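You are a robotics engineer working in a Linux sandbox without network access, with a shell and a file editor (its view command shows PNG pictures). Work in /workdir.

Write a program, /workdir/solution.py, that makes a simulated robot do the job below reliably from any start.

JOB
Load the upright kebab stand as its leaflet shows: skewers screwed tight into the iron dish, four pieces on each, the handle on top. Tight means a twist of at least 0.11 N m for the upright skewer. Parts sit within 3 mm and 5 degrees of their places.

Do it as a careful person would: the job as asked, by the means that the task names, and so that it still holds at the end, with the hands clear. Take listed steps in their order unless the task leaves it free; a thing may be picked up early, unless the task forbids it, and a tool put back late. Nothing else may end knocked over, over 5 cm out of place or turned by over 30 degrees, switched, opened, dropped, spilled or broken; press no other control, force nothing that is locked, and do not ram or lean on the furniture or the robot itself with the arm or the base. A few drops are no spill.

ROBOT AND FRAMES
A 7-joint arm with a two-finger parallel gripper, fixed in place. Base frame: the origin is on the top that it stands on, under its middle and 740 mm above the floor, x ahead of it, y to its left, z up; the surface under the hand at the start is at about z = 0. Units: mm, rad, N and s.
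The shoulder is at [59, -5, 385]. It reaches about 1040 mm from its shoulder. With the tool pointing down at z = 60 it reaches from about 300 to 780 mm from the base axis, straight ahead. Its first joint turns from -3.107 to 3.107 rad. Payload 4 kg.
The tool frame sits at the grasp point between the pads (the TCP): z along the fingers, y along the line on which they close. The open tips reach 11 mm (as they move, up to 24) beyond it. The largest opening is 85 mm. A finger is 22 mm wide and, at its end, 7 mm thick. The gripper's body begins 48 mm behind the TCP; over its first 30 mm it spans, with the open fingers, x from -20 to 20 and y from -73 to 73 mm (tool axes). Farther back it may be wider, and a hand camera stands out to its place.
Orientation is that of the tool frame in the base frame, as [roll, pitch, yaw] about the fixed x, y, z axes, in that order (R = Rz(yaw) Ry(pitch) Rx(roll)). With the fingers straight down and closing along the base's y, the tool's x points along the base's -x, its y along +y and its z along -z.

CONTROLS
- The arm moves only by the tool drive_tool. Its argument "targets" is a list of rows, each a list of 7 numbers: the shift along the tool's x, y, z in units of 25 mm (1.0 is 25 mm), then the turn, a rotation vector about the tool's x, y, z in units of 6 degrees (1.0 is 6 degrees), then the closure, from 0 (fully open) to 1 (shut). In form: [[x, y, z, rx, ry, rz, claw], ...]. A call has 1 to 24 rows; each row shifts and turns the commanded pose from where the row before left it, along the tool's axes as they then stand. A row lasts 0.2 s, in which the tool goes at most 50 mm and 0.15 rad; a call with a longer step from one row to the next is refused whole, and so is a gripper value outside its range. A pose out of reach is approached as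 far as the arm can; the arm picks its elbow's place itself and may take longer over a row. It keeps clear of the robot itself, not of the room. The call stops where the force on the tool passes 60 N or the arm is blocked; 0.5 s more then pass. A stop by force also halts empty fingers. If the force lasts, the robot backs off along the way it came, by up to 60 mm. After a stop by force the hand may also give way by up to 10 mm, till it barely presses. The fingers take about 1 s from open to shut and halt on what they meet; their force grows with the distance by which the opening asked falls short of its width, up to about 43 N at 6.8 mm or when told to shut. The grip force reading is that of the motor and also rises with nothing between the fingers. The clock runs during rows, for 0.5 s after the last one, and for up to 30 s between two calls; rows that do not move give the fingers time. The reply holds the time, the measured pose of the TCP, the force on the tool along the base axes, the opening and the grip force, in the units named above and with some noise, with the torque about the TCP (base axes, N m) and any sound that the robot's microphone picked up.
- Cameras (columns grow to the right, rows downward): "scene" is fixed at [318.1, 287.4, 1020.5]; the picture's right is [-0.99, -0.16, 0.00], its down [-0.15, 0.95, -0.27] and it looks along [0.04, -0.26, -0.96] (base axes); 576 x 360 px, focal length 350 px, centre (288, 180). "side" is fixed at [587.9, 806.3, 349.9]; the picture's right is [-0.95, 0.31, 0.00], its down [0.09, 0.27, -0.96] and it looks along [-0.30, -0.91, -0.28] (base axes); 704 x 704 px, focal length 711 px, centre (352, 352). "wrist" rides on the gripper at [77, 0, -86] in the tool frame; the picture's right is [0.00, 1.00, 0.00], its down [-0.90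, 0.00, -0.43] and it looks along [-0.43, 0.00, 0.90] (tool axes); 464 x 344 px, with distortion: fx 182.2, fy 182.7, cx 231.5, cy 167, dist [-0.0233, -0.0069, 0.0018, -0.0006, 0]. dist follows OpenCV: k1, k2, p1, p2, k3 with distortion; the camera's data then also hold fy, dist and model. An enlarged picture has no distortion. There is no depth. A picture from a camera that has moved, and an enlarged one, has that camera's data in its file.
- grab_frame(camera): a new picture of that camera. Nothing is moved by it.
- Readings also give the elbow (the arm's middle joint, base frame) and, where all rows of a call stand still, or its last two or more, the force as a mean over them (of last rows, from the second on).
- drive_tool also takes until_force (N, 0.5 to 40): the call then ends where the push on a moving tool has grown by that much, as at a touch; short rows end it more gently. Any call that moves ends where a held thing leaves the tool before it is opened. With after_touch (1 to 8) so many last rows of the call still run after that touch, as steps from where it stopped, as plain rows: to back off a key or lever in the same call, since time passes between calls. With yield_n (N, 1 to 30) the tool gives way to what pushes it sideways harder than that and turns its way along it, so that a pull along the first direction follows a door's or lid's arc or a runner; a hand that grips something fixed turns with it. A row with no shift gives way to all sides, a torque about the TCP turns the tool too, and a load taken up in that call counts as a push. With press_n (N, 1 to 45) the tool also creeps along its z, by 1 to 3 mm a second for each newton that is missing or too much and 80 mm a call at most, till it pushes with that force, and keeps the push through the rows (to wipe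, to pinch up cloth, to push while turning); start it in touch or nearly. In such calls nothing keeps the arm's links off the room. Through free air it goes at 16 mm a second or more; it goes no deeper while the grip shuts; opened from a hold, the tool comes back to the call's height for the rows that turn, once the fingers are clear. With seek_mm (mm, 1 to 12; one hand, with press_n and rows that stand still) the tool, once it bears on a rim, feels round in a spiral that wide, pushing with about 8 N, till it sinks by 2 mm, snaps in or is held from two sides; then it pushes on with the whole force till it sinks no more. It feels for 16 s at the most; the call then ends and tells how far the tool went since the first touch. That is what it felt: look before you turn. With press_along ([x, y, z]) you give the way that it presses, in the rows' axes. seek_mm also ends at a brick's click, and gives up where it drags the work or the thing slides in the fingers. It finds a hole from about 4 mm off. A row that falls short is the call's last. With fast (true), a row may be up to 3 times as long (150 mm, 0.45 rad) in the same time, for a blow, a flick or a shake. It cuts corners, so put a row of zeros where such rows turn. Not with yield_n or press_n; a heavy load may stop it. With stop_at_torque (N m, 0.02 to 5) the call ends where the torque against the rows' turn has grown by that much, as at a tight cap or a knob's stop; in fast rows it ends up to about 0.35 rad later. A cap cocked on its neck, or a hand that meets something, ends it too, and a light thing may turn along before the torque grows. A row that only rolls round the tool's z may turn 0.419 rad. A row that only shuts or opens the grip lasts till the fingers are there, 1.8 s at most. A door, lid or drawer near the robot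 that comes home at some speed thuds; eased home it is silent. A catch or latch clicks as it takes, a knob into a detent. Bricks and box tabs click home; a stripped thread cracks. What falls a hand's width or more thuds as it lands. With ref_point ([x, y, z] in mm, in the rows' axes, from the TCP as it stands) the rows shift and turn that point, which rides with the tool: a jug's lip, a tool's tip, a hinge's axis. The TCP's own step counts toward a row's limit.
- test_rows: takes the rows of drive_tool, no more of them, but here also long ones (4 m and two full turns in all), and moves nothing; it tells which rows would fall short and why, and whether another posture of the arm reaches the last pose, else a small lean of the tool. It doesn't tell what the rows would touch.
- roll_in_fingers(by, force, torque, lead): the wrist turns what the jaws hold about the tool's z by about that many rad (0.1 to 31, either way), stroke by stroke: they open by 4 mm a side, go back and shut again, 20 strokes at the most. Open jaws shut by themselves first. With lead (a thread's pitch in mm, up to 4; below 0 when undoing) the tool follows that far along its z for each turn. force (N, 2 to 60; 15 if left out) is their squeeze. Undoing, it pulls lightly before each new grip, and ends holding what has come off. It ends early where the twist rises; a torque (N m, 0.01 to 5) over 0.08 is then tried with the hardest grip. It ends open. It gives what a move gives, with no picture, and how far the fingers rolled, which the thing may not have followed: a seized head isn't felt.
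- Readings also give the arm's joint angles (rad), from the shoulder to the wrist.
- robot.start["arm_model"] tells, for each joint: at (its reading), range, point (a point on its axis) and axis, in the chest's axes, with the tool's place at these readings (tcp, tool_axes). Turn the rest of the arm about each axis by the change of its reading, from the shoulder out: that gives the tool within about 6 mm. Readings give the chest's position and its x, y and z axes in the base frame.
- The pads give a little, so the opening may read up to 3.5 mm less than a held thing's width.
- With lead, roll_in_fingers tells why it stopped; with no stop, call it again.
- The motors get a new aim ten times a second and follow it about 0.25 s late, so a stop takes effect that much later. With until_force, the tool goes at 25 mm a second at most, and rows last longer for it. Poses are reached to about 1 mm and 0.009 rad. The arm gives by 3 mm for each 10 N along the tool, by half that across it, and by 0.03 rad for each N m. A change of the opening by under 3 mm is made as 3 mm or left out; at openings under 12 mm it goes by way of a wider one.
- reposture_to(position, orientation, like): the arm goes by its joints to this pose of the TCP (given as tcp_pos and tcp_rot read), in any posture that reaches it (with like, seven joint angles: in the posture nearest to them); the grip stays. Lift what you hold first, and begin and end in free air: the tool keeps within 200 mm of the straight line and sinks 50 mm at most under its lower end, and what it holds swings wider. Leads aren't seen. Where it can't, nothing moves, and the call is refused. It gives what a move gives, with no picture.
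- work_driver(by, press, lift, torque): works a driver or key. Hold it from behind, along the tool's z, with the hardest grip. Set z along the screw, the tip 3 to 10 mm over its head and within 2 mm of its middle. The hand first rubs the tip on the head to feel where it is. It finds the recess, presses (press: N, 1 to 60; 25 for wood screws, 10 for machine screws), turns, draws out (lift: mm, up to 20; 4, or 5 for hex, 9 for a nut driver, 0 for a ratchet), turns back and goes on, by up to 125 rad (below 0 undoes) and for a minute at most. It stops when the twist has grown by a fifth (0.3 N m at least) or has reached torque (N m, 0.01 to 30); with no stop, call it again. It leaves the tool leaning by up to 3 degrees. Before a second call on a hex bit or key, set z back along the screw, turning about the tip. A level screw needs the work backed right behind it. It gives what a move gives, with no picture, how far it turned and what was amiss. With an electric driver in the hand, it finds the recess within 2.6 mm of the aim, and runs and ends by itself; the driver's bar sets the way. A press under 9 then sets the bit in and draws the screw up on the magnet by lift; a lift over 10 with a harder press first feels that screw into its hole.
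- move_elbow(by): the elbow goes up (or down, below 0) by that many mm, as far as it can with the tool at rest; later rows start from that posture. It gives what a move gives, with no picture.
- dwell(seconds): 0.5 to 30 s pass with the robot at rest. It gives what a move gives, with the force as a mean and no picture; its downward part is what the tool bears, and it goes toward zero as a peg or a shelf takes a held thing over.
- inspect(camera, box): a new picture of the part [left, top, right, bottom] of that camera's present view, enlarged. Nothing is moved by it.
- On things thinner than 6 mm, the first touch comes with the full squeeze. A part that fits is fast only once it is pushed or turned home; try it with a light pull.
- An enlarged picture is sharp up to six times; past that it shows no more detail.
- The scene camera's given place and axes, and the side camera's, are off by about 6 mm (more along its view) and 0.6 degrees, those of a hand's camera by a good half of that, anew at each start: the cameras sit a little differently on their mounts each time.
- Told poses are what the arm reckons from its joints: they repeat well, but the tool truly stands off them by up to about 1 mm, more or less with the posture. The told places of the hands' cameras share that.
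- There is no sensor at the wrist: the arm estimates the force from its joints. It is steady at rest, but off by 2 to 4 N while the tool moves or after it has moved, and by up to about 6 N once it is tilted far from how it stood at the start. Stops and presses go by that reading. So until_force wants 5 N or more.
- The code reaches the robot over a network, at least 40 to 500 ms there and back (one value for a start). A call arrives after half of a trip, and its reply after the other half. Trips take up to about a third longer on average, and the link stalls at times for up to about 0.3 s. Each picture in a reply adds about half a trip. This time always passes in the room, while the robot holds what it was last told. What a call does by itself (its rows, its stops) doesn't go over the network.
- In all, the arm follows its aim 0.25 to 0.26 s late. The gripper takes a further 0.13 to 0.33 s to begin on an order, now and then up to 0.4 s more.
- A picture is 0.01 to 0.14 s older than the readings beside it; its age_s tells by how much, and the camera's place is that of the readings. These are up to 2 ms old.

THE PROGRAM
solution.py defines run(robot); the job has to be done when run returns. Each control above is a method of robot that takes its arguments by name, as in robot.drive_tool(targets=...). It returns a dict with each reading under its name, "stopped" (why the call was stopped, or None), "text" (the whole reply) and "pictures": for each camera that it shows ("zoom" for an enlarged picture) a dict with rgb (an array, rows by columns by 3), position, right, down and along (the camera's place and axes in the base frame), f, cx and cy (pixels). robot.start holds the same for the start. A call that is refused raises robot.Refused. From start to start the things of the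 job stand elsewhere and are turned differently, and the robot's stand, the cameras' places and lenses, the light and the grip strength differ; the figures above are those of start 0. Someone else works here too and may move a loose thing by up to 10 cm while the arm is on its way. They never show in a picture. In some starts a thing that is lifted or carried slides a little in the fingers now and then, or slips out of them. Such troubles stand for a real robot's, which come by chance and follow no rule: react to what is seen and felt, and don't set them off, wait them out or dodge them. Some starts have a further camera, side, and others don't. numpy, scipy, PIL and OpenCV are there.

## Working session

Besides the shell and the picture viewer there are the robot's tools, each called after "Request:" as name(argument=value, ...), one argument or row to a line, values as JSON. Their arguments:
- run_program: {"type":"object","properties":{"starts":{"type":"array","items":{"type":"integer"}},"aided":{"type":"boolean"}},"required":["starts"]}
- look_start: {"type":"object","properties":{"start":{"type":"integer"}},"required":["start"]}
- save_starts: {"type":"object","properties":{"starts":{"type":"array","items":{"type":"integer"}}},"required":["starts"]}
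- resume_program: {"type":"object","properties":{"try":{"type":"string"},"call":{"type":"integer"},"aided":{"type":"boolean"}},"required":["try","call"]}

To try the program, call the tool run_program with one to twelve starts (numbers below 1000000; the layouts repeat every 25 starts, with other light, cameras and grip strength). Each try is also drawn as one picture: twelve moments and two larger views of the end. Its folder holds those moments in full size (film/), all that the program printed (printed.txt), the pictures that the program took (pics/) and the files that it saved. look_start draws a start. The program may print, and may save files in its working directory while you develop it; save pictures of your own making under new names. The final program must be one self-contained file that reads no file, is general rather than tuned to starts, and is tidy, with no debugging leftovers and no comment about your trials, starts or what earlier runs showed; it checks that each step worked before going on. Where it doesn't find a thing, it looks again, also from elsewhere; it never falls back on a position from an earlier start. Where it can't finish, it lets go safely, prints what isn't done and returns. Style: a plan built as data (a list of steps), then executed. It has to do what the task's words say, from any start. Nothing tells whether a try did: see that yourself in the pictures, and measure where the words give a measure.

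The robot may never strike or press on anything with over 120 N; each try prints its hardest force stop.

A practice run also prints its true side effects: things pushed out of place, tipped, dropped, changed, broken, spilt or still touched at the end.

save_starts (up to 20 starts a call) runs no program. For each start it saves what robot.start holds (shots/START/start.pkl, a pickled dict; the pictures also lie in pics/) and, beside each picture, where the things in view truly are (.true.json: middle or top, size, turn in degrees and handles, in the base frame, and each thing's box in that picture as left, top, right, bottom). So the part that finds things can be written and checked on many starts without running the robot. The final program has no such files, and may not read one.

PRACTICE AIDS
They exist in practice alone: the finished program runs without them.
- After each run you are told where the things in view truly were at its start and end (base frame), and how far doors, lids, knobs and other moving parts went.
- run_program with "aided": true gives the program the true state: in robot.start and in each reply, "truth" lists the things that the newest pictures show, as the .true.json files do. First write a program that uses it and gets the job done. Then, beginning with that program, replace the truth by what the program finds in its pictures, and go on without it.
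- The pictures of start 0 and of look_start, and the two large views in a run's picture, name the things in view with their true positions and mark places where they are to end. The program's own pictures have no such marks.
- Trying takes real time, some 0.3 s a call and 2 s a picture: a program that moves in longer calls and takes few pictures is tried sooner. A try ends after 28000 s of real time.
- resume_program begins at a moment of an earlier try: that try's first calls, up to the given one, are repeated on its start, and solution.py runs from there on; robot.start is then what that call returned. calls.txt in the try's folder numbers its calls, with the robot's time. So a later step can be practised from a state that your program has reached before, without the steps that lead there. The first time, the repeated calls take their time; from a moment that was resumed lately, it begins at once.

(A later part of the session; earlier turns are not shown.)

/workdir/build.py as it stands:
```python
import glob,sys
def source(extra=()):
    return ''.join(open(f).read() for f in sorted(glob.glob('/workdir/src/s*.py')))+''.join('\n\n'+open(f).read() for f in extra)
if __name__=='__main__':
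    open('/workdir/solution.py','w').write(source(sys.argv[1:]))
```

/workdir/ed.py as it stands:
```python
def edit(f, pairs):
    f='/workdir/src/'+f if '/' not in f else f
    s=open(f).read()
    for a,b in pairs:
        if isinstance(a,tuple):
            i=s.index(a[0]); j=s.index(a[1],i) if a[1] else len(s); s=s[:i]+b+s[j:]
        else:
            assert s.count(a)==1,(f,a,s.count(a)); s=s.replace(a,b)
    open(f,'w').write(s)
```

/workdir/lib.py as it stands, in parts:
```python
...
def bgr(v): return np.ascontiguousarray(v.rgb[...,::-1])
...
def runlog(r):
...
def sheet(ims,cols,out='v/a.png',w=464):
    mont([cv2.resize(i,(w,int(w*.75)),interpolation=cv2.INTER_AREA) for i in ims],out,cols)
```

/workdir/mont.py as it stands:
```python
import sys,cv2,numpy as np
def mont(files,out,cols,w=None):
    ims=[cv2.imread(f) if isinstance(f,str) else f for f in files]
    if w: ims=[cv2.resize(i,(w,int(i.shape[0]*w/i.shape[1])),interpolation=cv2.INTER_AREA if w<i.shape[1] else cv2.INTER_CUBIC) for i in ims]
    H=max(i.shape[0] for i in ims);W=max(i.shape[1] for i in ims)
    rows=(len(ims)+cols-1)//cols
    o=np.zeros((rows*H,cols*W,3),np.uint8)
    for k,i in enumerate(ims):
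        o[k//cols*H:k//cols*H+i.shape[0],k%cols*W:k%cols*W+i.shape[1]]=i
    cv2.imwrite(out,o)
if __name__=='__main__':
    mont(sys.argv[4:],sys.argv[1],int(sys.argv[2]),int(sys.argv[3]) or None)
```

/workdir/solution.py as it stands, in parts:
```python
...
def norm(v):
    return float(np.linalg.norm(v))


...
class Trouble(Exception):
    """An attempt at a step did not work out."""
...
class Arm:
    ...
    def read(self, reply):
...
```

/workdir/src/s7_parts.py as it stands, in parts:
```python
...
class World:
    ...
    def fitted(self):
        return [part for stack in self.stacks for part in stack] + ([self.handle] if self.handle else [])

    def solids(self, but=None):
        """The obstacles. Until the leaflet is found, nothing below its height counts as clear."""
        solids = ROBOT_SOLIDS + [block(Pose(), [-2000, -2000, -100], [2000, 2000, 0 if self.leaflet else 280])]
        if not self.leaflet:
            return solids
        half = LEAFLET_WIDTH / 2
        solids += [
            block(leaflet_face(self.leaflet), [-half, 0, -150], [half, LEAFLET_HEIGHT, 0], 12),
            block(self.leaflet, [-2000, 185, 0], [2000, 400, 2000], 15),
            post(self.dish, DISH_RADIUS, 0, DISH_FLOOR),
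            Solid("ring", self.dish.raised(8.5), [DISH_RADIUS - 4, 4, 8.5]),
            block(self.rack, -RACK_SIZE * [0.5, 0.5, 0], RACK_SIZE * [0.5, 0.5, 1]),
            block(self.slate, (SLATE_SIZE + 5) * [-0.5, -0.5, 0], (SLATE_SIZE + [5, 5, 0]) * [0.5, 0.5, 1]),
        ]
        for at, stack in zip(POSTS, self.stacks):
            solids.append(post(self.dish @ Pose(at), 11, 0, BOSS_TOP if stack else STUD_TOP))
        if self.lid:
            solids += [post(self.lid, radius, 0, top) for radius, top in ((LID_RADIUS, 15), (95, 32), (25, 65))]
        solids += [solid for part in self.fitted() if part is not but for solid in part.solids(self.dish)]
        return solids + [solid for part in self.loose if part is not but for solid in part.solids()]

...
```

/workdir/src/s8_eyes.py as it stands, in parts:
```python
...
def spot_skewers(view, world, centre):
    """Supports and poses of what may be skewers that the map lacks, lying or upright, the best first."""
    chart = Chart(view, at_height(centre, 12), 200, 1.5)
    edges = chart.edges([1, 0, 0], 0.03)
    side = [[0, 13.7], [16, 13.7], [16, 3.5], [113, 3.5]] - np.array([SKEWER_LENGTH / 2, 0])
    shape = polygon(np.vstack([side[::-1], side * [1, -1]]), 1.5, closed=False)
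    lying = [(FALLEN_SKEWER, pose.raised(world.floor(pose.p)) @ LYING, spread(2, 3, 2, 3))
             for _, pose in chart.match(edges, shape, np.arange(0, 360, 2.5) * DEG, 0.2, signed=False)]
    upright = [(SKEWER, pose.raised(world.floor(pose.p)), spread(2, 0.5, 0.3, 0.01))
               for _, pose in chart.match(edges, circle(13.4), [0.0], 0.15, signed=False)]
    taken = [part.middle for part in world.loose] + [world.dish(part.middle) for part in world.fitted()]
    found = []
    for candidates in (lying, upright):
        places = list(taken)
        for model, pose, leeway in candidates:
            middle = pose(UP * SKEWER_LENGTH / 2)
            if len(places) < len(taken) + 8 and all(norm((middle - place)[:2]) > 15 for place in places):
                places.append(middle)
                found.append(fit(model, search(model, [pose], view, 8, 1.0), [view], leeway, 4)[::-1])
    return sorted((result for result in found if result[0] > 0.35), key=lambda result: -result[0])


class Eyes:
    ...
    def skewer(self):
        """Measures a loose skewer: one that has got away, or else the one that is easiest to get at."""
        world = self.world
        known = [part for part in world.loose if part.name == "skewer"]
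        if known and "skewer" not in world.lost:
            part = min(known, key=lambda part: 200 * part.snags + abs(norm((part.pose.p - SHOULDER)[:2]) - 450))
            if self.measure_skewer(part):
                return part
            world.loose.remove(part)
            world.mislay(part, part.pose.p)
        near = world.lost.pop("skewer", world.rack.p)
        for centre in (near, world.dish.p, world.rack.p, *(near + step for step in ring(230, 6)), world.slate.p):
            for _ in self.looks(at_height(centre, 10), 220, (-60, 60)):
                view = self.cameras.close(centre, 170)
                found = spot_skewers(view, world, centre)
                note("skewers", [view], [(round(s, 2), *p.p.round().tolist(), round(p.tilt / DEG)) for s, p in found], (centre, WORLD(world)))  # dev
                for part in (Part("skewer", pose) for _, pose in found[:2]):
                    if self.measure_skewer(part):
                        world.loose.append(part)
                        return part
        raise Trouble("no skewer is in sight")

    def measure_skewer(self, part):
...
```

Request:
run_program(
  starts=[307,309,314,315],
  aided=true,
)

```text
start 307: the program ran to its end; ended at 370 s after 244 calls; force stops 0; side effects: none; picture: runs/024_start307/film.png
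truly, at the start (base frame, mm): iron drip dish middle [277.0, -258.0, 14.0], turned 168.0 degrees; orange tikka cube middle [612.0, -107.0, 14.0], turned 41.0 degrees; orange tikka cube middle [541.0, -209.0, 26.0], turned -173.0 degrees; orange tikka cube middle [555.0, -427.0, 26.0], turned 153.0 degrees; onion chunk middle [326.0, -111.0, 9.0], turned 166.0 degrees; onion chunk middle [323.0, -410.0, 9.0], turned 144.0 degrees; onion chunk middle [651.0, -250.0, 9.0], turned -12.0 degrees; green tikka cube middle [668.0, -407.0, 16.0], turned 89.0 degrees; green tikka cube middle [476.0, -134.0, 14.0], turned 83.0 degrees; green tikka cube middle [186.0, -452.0, 14.0], turned 163.0 degrees; paneer cube middle [658.0, -325.0, 10.0], turned -62.0 degrees; paneer cube middle [415.0, -114.0, 10.0], turned 135.0 degrees; paneer cube middle [655.0, -166.0, 10.0], turned -82.0 degrees; three-armed handle middle [5.0, -202.0, 16.0], turned 92.0 degrees; upright skewer middle [115.0, -225.0, 80.0], turned -180.0 degrees; upright skewer middle [115.0, -295.0, 80.0], turned -180.0 degrees
truly, at the end (base frame, mm): iron drip dish middle [277.0, -258.0, 14.0], turned 168.0 degrees; orange tikka cube middle [612.0, -107.0, 14.0], turned 41.0 degrees; orange tikka cube middle [541.0, -209.0, 26.0], turned -173.0 degrees; orange tikka cube middle [555.0, -427.0, 26.0], turned 153.0 degrees; onion chunk middle [326.0, -111.0, 9.0], turned 166.0 degrees; onion chunk middle [323.0, -410.0, 9.0], turned 144.0 degrees; onion chunk middle [651.0, -250.0, 9.0], turned -12.0 degrees; green tikka cube middle [668.0, -407.0, 16.0], turned 89.0 degrees; green tikka cube middle [476.0, -134.0, 14.0], turned 83.0 degrees; green tikka cube middle [186.0, -452.0, 14.0], turned 163.0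 degrees; paneer cube middle [658.0, -325.0, 10.0], turned -62.0 degrees; paneer cube middle [415.0, -114.0, 10.0], turned 135.0 degrees; paneer cube middle [655.0, -166.0, 10.0], turned -82.0 degrees; three-armed handle middle [46.0, -208.0, 24.0], turned 82.0 degrees; upright skewer middle [115.0, -225.0, 80.0], turned 180.0 degrees; upright skewer middle [115.0, -295.0, 80.0], turned 180.0 degrees
real 214 cpu 31

start 309: the program ran to its end; ended at 259 s after 175 calls; force stops 0; side effects: none; picture: runs/024_start309/film.png
truly, at the start (base frame, mm): iron drip dish middle [271.0, -242.0, 14.0], turned 180.0 degrees; orange tikka cube middle [542.0, -151.0, 26.0], turned -56.0 degrees; orange tikka cube middle [571.0, -73.0, 14.0], turned -102.0 degrees; orange tikka cube middle [393.0, -291.0, 16.0], turned -89.0 degrees; onion chunk middle [644.0, -94.0, 9.0], turned 159.0 degrees; onion chunk middle [445.0, -401.0, 9.0], turned 95.0 degrees; onion chunk middle [517.0, -295.0, 21.0], turned -16.0 degrees; green tikka cube middle [577.0, -211.0, 26.0], turned -96.0 degrees; green tikka cube middle [349.0, -94.0, 14.0], turned -90.0 degrees; green tikka cube middle [672.0, -303.0, 16.0], turned 98.0 degrees; paneer cube middle [656.0, -182.0, 10.0], turned 35.0 degrees; paneer cube middle [515.0, -425.0, 10.0], turned -141.0 degrees; paneer cube middle [382.0, -378.0, 10.0], turned 11.0 degrees; three-armed handle middle [-72.0, -309.0, 16.0], turned -56.0 degrees; upright skewer middle [85.0, -165.0, 80.0], turned -169.0 degrees; upright skewer middle [98.0, -234.0, 80.0], turned -169.0 degrees
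truly, at the end (base frame, mm): iron drip dish middle [271.0, -242.0, 14.0], turned 180.0 degrees; orange tikka cube middle [542.0, -151.0, 26.0], turned -56.0 degrees; orange tikka cube middle [571.0, -73.0, 14.0], turned -102.0 degrees; orange tikka cube middle [393.0, -291.0, 16.0], turned -89.0 degrees; onion chunk middle [644.0, -94.0, 9.0], turned 159.0 degrees; onion chunk middle [445.0, -401.0, 9.0], turned 95.0 degrees; onion chunk middle [517.0, -295.0, 21.0], turned -16.0 degrees; green tikka cube middle [577.0, -211.0, 26.0], turned -96.0 degrees; green tikka cube middle [349.0, -94.0, 14.0], turned -90.0 degrees; green tikka cube middle [672.0, -303.0, 16.0], turned 98.0 degrees; paneer cube middle [656.0, -182.0, 10.0], turned 35.0 degrees; paneer cube middle [515.0, -425.0, 10.0], turned -141.0 degrees; paneer cube middle [382.0, -378.0, 10.0], turned 11.0 degrees; three-armed handle middle [-13.0, -280.0, 16.0], turned -51.0 degrees; upright skewer middle [85.0, -165.0, 80.0], turned -169.0 degrees; upright skewer middle [98.0, -233.0, 80.0], turned -169.0 degrees
real 156 cpu 24

start 314: the program ran to its end; ended at 205 s after 126 calls; force stops 0; side effects: none; picture: runs/024_start314/film.png
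truly, at the start (base frame, mm): iron drip dish middle [225.0, -281.0, 14.0], turned 165.0 degrees; orange tikka cube middle [640.0, -426.0, 14.0], turned 142.0 degrees; orange tikka cube middle [511.0, -341.0, 26.0], turned 138.0 degrees; orange tikka cube middle [409.0, -449.0, 17.0], turned -113.0 degrees; onion chunk middle [607.0, -262.0, 9.0], turned 129.0 degrees; onion chunk middle [328.0, -131.0, 9.0], turned -57.0 degrees; onion chunk middle [370.0, -266.0, 21.0], turned -13.0 degrees; green tikka cube middle [435.0, -104.0, 14.0], turned 176.0 degrees; green tikka cube middle [430.0, -263.0, 26.0], turned -42.0 degrees; green tikka cube middle [541.0, -479.0, 14.0], turned 103.0 degrees; paneer cube middle [355.0, -207.0, 14.0], turned -175.0 degrees; paneer cube middle [600.0, -140.0, 10.0], turned 38.0 degrees; paneer cube middle [508.0, -119.0, 10.0], turned 115.0 degrees; three-armed handle middle [-123.0, -390.0, 16.0], turned 26.0 degrees; upright skewer middle [23.0, -199.0, 80.0], turned 174.0 degrees; upright skewer middle [16.0, -269.0, 80.0], turned 174.0 degrees
truly, at the end (base frame, mm): iron drip dish middle [225.0, -281.0, 14.0], turned 165.0 degrees; orange tikka cube middle [640.0, -426.0, 14.0], turned 142.0 degrees; orange tikka cube middle [511.0, -341.0, 26.0], turned 138.0 degrees; orange tikka cube middle [409.0, -449.0, 17.0], turned -113.0 degrees; onion chunk middle [607.0, -262.0, 9.0], turned 129.0 degrees; onion chunk middle [328.0, -131.0, 9.0], turned -57.0 degrees; onion chunk middle [370.0, -266.0, 21.0], turned -13.0 degrees; green tikka cube middle [435.0, -104.0, 14.0], turned 176.0 degrees; green tikka cube middle [430.0, -263.0, 26.0], turned -42.0 degrees; green tikka cube middle [541.0, -479.0, 14.0], turned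 103.0 degrees; paneer cube middle [355.0, -207.0, 14.0], turned -175.0 degrees; paneer cube middle [600.0, -140.0, 10.0], turned 38.0 degrees; paneer cube middle [508.0, -119.0, 10.0], turned 115.0 degrees; three-armed handle middle [117.0, -297.0, 16.0], turned -16.0 degrees; upright skewer middle [23.0, -199.0, 80.0], turned 174.0 degrees; upright skewer middle [16.0, -269.0, 80.0], turned 174.0 degrees
CRASH AttributeError("'NoneType' object has no attribute 'part'")
real 126 cpu 26

start 315: the program ran to its end; ended at 569 s after 337 calls; force stops 0; side effects: none; picture: runs/024_start315/film.png
truly, at the start (base frame, mm): iron drip dish middle [304.0, -88.0, 14.0], turned -135.0 degrees; orange tikka cube middle [356.0, 177.0, 14.0], turned -15.0 degrees; orange tikka cube middle [370.0, 28.0, 16.0], turned 142.0 degrees; orange tikka cube middle [720.0, 47.0, 14.0], turned 15.0 degrees; onion chunk middle [595.0, 189.0, 9.0], turned -144.0 degrees; onion chunk middle [595.0, 35.0, 21.0], turned 127.0 degrees; onion chunk middle [464.0, -122.0, 9.0], turned 54.0 degrees; green tikka cube middle [550.0, 248.0, 16.0], turned 125.0 degrees; green tikka cube middle [278.0, 74.0, 14.0], turned -122.0 degrees; green tikka cube middle [653.0, -19.0, 14.0], turned -134.0 degrees; paneer cube middle [561.0, -64.0, 14.0], turned 132.0 degrees; paneer cube middle [468.0, 274.0, 10.0], turned -85.0 degrees; paneer cube middle [375.0, -201.0, 10.0], turned 118.0 degrees; three-armed handle middle [100.0, -366.0, 16.0], turned -74.0 degrees; upright skewer middle [107.0, -191.0, 80.0], turned -114.0 degrees; upright skewer middle [171.0, -220.0, 80.0], turned -114.0 degrees
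truly, at the end (base frame, mm): iron drip dish middle [304.0, -88.0, 14.0], turned -135.0 degrees; orange tikka cube middle [356.0, 177.0, 14.0], turned -15.0 degrees; orange tikka cube middle [371.0, 28.0, 16.0], turned 140.0 degrees; orange tikka cube middle [720.0, 47.0, 14.0], turned 15.0 degrees; onion chunk middle [595.0, 189.0, 9.0], turned -144.0 degrees; onion chunk middle [595.0, 35.0, 21.0], turned 127.0 degrees; onion chunk middle [464.0, -122.0, 9.0], turned 54.0 degrees; green tikka cube middle [550.0, 248.0, 16.0], turned 125.0 degrees; green tikka cube middle [278.0, 74.0, 14.0], turned -122.0 degrees; green tikka cube middle [653.0, -19.0, 14.0], turned -134.0 degrees; paneer cube middle [561.0, -64.0, 14.0], turned 133.0 degrees; paneer cube middle [468.0, 274.0, 10.0], turned -85.0 degrees; paneer cube middle [375.0, -201.0, 10.0], turned 118.0 degrees; three-armed handle middle [284.0, -128.0, 29.0], turned -32.0 degrees; upright skewer middle [107.0, -191.0, 80.0], turned -114.0 degrees; upright skewer middle [170.0, -220.0, 80.0], turned -114.0 degrees
real 304 cpu 44
```

```bash
cd /workdir && for s in 307 309 314 315; do echo "== $s"; cut -c1-230 runs/024_start$s/log.txt | grep -v "^[0-9]* \(felt\|STEP\|calibrate\|chart\)" | head -60; done
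```

```text
== 307
5 handle 0.89 [  16.81 -201.4     0.69] [0.38 0.27 0.69] 0.01
6 choose handle (15, 12, 44.0) 
7 take handle 25.60 20.60 [-0.87 -0.17 -0.04]
8 DROP handle [  60.29 -211.95  222.77] [-191.31  110.77  222.73]
9 EXTRA {} ['heard: thud']
10 truth [('three-armed handle', [47.0, -208.0, 24.0], [97.0, 86.0, 32.0], 82.0)]
11 LOOK 
12 handle 0.37 [  60.01 -212.      0.4 ] [ 5.58 -4.33  0.4 ] 0.13
13 handle 0.15 [ 154.24 -323.76   14.22] [ 11.76 -17.65   0.22] 0.03
14 TROUBLE the handle is not in sight
15 handle 0.40 [  60.54 -205.99    0.71] [ 6.11 -0.32  0.71] 0.04
16 truth [('three-armed handle', [47.0, -208.0, 24.0], [97.0, 86.0, 32.0], 82.0)]
17 skewer 0.93 [ 114.88 -364.89   14.82] [ 0.84 -0.82  0.82] 0.09 
18 choose skewer (0, 0, 25.0) 
19 take skewer 6.80 20.90 [-0.48  0.62  0.18]
20 DROP skewer [ 113.47 -364.79   73.93] [-188.01  -51.03   73.89]
21 truth [('upright skewer', [115.0, -225.0, 80.0], [28.0, 27.0, 132.0], 180.0), ('upright skewer', [115.0, -295.0, 80.0], [28.0, 27.0, 132.0], 180.0)]
22 skewers [(0.88, 115.0, -365.0, 14.0, 0), (0.66, 21.0, -279.0, 16.0, 96), (0.64, 19.0, -282.0, 16.0, 96), (0.36, 185.0, -446.0, 0.0, 0), (0.35, 28.0, -298.0, 15.0, 96)] 
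23 skewer 0.86 [ 115.16 -365.16   14.42] [ 0.3  -0.43  0.41] 0.10 
24 choose skewer (0, 0, 25.0) 
25 take skewer 6.80 20.90 [-0.24  0.36  0.07]
26 DROP skewer [ 147.38 -344.29   87.42] [-149.42  -42.02   87.38]
27 truth [('upright skewer', [115.0, -225.0, 80.0], [28.0, 27.0, 132.0], 180.0), ('upright skewer', [115.0, -295.0, 80.0], [28.0, 27.0, 132.0], 180.0)]
28 skewers [(0.77, 177.0, -361.0, 16.0, 96), (0.54, 152.0, -398.0, 15.0, 96), (0.51, 70.0, -286.0, 15.0, 95), (0.5, 152.0, -196.0, 15.0, 96), (0.48, 153.0, -414.0, 14.0, 96), (0.48, 42.0, -279.0, 15.0, 96), (0.4, -27.0, -228.0, 15
29 skewer 0.69 [ 177.3  -357.93   15.16] [ 0.25  3.03 -0.47] 95.93 
30 choose skewer (81, -48, 25.0) 
31 take skewer 6.80 20.90 [ 0.14 -0.27  0.45]
32 skewer 0.79 [ 450.98 -369.2    11.95] [ 0.74 -0.11 -0.05] 0.11 
33 choose skewer (0, 0, 25.0) 
34 take skewer 6.80 20.60 [-0.8  -0.48  0.7 ]
35 DROP skewer [ 388.06 -328.44   88.65] [  84.36 -101.39   88.61]
36 truth [('upright skewer', [115.0, -225.0, 80.0], [28.0, 27.0, 132.0], 180.0), ('upright skewer', [115.0, -295.0, 80.0], [28.0, 27.0, 132.0], 180.0)]
37 skewers [(0.88, 388.0, -328.0, -0.0, 0), (0.72, 284.0, -404.0, 15.0, 96), (0.51, 292.0, -319.0, 16.0, 95), (0.47, 215.0, -446.0, 16.0, 96), (0.46, 307.0, -316.0, 23.0, 96), (0.44, 181.0, -316.0, 22.0, 96), (0.4, 391.0, -510.0, 
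38 skewer 0.90 [ 387.89 -327.88    0.3 ] [-0.07  0.33  0.3 ] 0.12 
39 truth [('upright skewer', [115.0, -225.0, 80.0], [28.0, 27.0, 132.0], 180.0), ('upright skewer', [115.0, -295.0, 80.0], [28.0, 27.0, 132.0], 180.0)]
== 309
5 handle 0.93 [ -81.82 -315.97    0.  ] [-3.25  1.17  0.  ] 0.20
6 choose handle (0, 0, 44.0) 
7 take handle 25.50 40.90 [ 0.34  0.19 -0.36]
8 DROP handle [  -3.85 -299.65  185.6 ] [-266.23   89.87  185.58]
9 EXTRA {} ['heard: thud']
10 truth [('three-armed handle', [-13.0, -280.0, 16.0], [97.0, 86.0, 32.0], -51.0)]
11 LOOK 
12 handle 0.96 [ -22.83 -287.77    0.3 ] [-0.27  1.36  0.3 ] 0.10
13 truth [('three-armed handle', [-13.0, -280.0, 16.0], [97.0, 86.0, 32.0], -51.0)]
14 skewer 0.84 [ 110.99 -302.51   14.8 ] [ 7.58 -3.12  0.8 ] 0.16 
15 choose skewer (0, 0, 25.0) 
16 take skewer 6.80 40.30 [ 0.41 -0.58  0.45]
17 DROP skewer [ 254.02 -248.91   87.9 ] [-18.13   3.15  87.88]
18 truth [('upright skewer', [85.0, -165.0, 80.0], [28.0, 27.0, 132.0], -169.0), ('upright skewer', [98.0, -233.0, 80.0], [28.0, 27.0, 132.0], -169.0)]
19 skewers [(0.87, 254.0, -249.0, 7.0, 0), (0.82, 114.0, -239.0, 14.0, 0), (0.58, 110.0, -107.0, 13.0, 96), (0.41, 36.0, -356.0, 29.0, 96)] 
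20 skewer 0.87 [ 253.92 -249.07    7.22] [0.2  0.08 0.02] 0.12 
21 choose skewer (0, 0, 25.0) 
22 take skewer 6.80 41.00 [ 0.16  0.01 -0.22]
23 DROP skewer [ 255.48 -248.91   50.13] [-16.87   2.42  50.1 ]
24 truth [('upright skewer', [85.0, -165.0, 80.0], [28.0, 27.0, 132.0], -169.0), ('upright skewer', [98.0, -233.0, 80.0], [28.0, 27.0, 132.0], -169.0)]
25 skewers [(0.9, 254.0, -248.0, 7.0, 0), (0.77, 113.0, -239.0, 14.0, 0), (0.62, 399.0, -436.0, 14.0, 95), (0.58, 128.0, -306.0, 14.0, 0), (0.58, 110.0, -108.0, 13.0, 96), (0.48, 36.0, -355.0, 29.0, 97), (0.37, 150.0, -341.0, 16.0
26 skewer 0.74 [ 254.6  -248.      7.53] [0.39 0.2  0.33] 0.23 
27 choose skewer (0, 0, 25.0) 
28 take skewer 6.80 40.70 [ 0.58 -0.39  0.69]
29 DROP skewer [ 258.36 -247.97   88.53] [-13.91   1.77  88.5 ]
30 truth [('upright skewer', [85.0, -165.0, 80.0], [28.0, 27.0, 132.0], -169.0), ('upright skewer', [98.0, -233.0, 80.0], [28.0, 27.0, 132.0], -169.0)]
31 skewers [(0.88, 258.0, -247.0, 7.0, 0), (0.75, 114.0, -240.0, 14.0, 0), (0.54, 114.0, -115.0, 15.0, 96), (0.48, 38.0, -356.0, 30.0, 96), (0.46, 157.0, -348.0, 15.0, 95)] 
32 skewer 0.87 [ 258.14 -247.22    7.93] [ 0.07 -0.03  0.71] 0.11 
33 truth [('upright skewer', [85.0, -165.0, 80.0], [28.0, 27.0, 132.0], -169.0), ('upright skewer', [98.0, -233.0, 80.0], [28.0, 27.0, 132.0], -169.0)]
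== 314
5 handle 0.94 [-118.45 -400.31    0.4 ] [-0.54 -0.79  0.4 ] 0.11
6 choose handle (0, 0, 44.0) 
7 take handle 25.60 22.20 [0.7  0.43 0.14]
8 DROP handle [ 119.38 -315.84  186.  ] [-109.8    -6.08  186.01]
9 EXTRA {} ['heard: thud']
10 truth [('three-armed handle', [117.0, -297.0, 16.0], [97.0, 86.0, 32.0], -16.0)]
11 LOOK 
12 handle 0.95 [ 113.78 -308.03    0.39] [-0.31 -0.51  0.39] 0.04
13 truth [('three-armed handle', [117.0, -297.0, 16.0], [97.0, 86.0, 32.0], -16.0)]
14 skewer 0.90 [   7.85 -338.27   14.22] [ 3.3  -3.11  0.22] 0.14 
15 choose skewer (0, 0, 25.0) 
16 take skewer 6.70 22.20 [ 0.32  0.38 -0.52]
17 DROP skewer [ 133.41 -304.55   87.02] [-93.33   1.19  87.03]
18 truth [('upright skewer', [23.0, -199.0, 80.0], [28.0, 27.0, 132.0], 174.0), ('upright skewer', [16.0, -269.0, 80.0], [28.0, 27.0, 132.0], 174.0)]
19 skewers [(0.67, 12.0, -180.0, 14.0, 0), (0.61, 3.0, -250.0, 14.0, 0), (0.52, 40.0, -396.0, 14.0, 95), (0.47, 149.0, -292.0, 22.0, 95), (0.46, 137.0, -345.0, 23.0, 96), (0.38, 165.0, -294.0, 23.0, 94), (0.36, 55.0, -184.0, 16.0,
20 skewer 0.86 [  22.73 -198.79   14.53] [ 10.99 -18.6    0.56] 0.03 
21 choose skewer None 
22 CRASH Traceback (most recent call last):
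  File "solution.py", line 2369, in run
    try: _run(robot)
         ~~~~^^^^^^^
  File "solution.py", line 2413, in _run
    tries(lambda: fall(part))
    ~~~~~^^^^^^^^^^^^^^^^^^^^
  File "solution.py", line 2404, in tries
    try: return f()
                ~^^
  File "solution.py", line 2413, in <lambda>
    tries(lambda: fall(part))
                  ~~~~^^^^^^
  File "solution.py", line 2390, in fall
    hands.take(move); hands.lift()
    ~~~~~~~~~~^^^^^^
  File "solution.py", line 1802, in take
    arm, part, hold = self.arm, move.part, move.hold
                                ^^^^^^^^^
AttributeError: 'NoneType' object has no attribute 'part'

== 315
5 handle 0.91 [  88.47 -368.6     0.32] [1.03 0.73 0.32] 0.07
6 choose handle (0, 0, 44.0) 
7 take handle 26.00 42.90 [ 0.39 -1.04  0.86]
8 DROP handle [ 275.55 -140.54  185.62] [-57.35  14.52 185.61]
9 EXTRA {} ['heard: thud']
10 truth [('three-armed handle', [284.0, -128.0, 29.0], [97.0, 86.0, 32.0], -32.0)]
11 LOOK 
12 handle 0.15 [ -82.49 -225.59   -0.13] [-23.93  17.74  -0.13] 0.00
13 handle 0.13 [-175.3  -138.49   -0.35] [-24.74  18.84  -0.35] 0.02
14 handle 0.17 [ 215.78 -270.55   13.72] [-23.66   6.78  -0.28] 0.03
15 handle 0.14 [  -4.26 -278.62    0.01] [ 4.04 -4.12  0.01] 0.02
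16 TROUBLE the handle is not in sight
17 handle 0.15 [ -57.14 -228.65   -0.41] [-0.58 18.68 -0.41] 0.01
18 handle 0.15 [ 214.84 -280.31   14.14] [-24.6   -4.98   0.14] 0.02
19 handle 0.17 [-172.34 -113.15   -0.03] [16.22 -1.82 -0.03] 0.02
20 handle 0.13 [  -5.07 -278.6    -0.08] [ 3.24 -6.1  -0.08] 0.01
21 handle 0.16 [ -82.59 -417.96   -0.18] [ 1.72 14.54 -0.18] 0.02
22 handle 0.19 [ 490.98 -192.46   -0.78] [-22.6   22.12  -0.78] 0.01
23 TROUBLE the handle is not in sight
24 truth [('three-armed handle', [284.0, -128.0, 29.0], [97.0, 86.0, 32.0], -32.0)]
25 skewer 0.87 [ 234.18 -248.91   14.13] [ 2.54 -3.94  0.13] 0.07 
26 choose skewer (0, 0, 25.0) 
27 take skewer 6.80 42.30 [-0.25 -0.27  0.39]
28 DROP skewer [ 235.22 -248.6    58.53] [-172.     27.1    58.52]
29 truth [('upright skewer', [107.0, -191.0, 80.0], [28.0, 27.0, 132.0], -114.0), ('upright skewer', [171.0, -220.0, 80.0], [28.0, 27.0, 132.0], -114.0)]
30 skewers [(0.9, 234.0, -249.0, 14.0, 0), (0.8, 327.0, -154.0, 22.0, 96), (0.48, 256.0, -118.0, 7.0, 0), (0.47, 302.0, -160.0, 23.0, 96), (0.44, 263.0, -304.0, 15.0, 96), (0.43, 245.0, -150.0, 22.0, 96), (0.43, 304.0, -180.0, 23.
31 skewer 0.89 [ 233.81 -248.99   14.24] [-0.05 -0.16  0.24] 0.05 
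32 choose skewer (0, 0, 25.0) 
33 take skewer 6.80 42.70 [ 0.28 -0.43 -0.4 ]
34 DROP skewer [ 297.02 -106.36   88.04] [-18.95   2.09  88.03]
35 truth [('upright skewer', [107.0, -191.0, 80.0], [28.0, 27.0, 132.0], -114.0), ('upright skewer', [170.0, -220.0, 80.0], [28.0, 27.0, 132.0], -114.0)]
36 skewers [(0.58, 317.0, -87.0, 22.0, 96), (0.42, 322.0, -84.0, 7.0, 0), (0.4, 189.0, -134.0, 30.0, 96), (0.39, 233.0, -124.0, 15.0, 95), (0.38, 256.0, -227.0, 15.0, 96), (0.36, 373.0, -22.0, 22.0, 96)] 
37 skewer 0.46 [318.01 -86.61  20.66] [ 1.38  0.35 -1.71] 91.29 
38 choose skewer (78, -48, 16.0) 
39 take skewer 6.80 42.30 [-0.22  0.45 -0.41]
40 skewer 0.81 [456.39  37.69  12.01] [-0.44 -0.41  0.01] 0.05 
41 choose skewer (0, 0, 25.0) 
42 take skewer 6.80 42.70 [-0.51  0.16  0.67]
43 DROP skewer [455.31  37.35  64.61] [ 159.2 -116.1   64.6]
44 truth [('upright skewer', [107.0, -191.0, 80.0], [28.0, 27.0, 132.0], -114.0), ('upright skewer', [170.0, -220.0, 80.0], [28.0, 27.0, 132.0], -114.0)]
45 skewers [(0.77, 457.0, 37.0, 12.0, 0), (0.61, 340.0, 100.0, 15.0, 96), (0.47, 265.0, 172.0, 17.0, 95), (0.4, 348.0, 102.0, 16.0, 95), (0.39, 537.0, -63.0, 12.0, 0), (0.38, 348.0, 133.0, 0.0, 0), (0.37, 356.0, 116.0, 15.0, 95), 
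46 skewer 0.87 [456.69  37.41  12.3 ] [-0.15 -0.06  0.3 ] 0.10 
47 truth [('upright skewer', [107.0, -191.0, 80.0], [28.0, 27.0, 132.0], -114.0), ('upright skewer', [170.0, -220.0, 80.0], [28.0, 27.0, 132.0], -114.0)]
```

```bash
cd /workdir && cat > t21.py <<'E'
from lib import *
ims=[]
for r in ('024_start307','024_start315','024_start314'):
    L=runlog(r)
    for e in L['log']:
        if e['tag']=='LOOK': ims+= [bgr(v) for v in e['views']]
L=runlog('024_start314'); 
for e in L['log']:
    if e['tag']=='skewers': ims+=[bgr(e['views'][0])]
L=runlog('024_start315')
ims+=[bgr(L['log'][36]['views'][0])]+[bgr(L['log'][37]['views'][0])]
sheet(ims,3)
E
python t21.py
```

```text
(no output)
```

View /workdir/v/a.png

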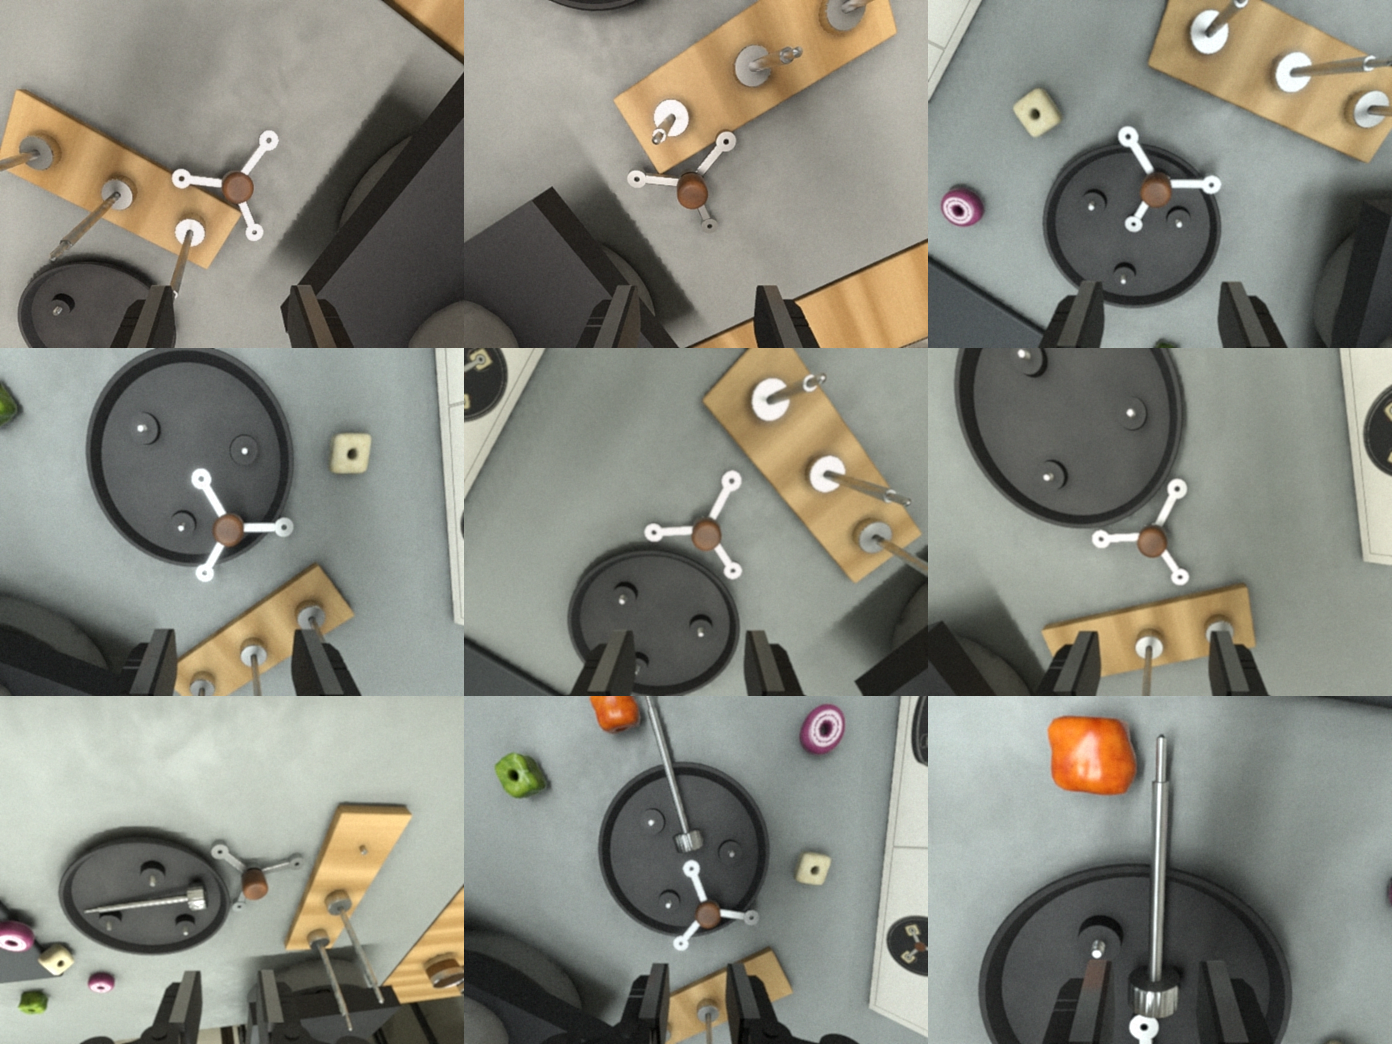

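```bash
cd /workdir && python - <<'E'
from ed import edit
edit('s8_eyes.py',[("""                    if self.measure_skewer(part):
                        world.loose.append(part)
                        return part
        raise Trouble("no skewer is in sight")""","""                    if self.measure_skewer(part) and all(norm(part.middle - place) > 20 for place in world.places()):
                        world.loose.append(part)
                        return part
        raise Trouble("no skewer is in sight")"""),
("""    taken = [part.middle for part in world.loose] + [world.dish(part.middle) for part in world.fitted()]
""","""    taken = world.places()
""")])
edit('s7_parts.py',[("""    def solids(self, but=None):
        \"\"\"The obstacles.""","""    def places(self):
        \"\"\"The middles of all the parts on the map.\"\"\"
        return [part.middle for part in self.loose] + [self.dish(part.middle) for part in self.fitted()]

    def solids(self, but=None):
        \"\"\"The obstacles.""")])
E
python build.py ex/dev.py && python -c "import ast;ast.parse(open('solution.py').read())"
```

```text
(no output)
```

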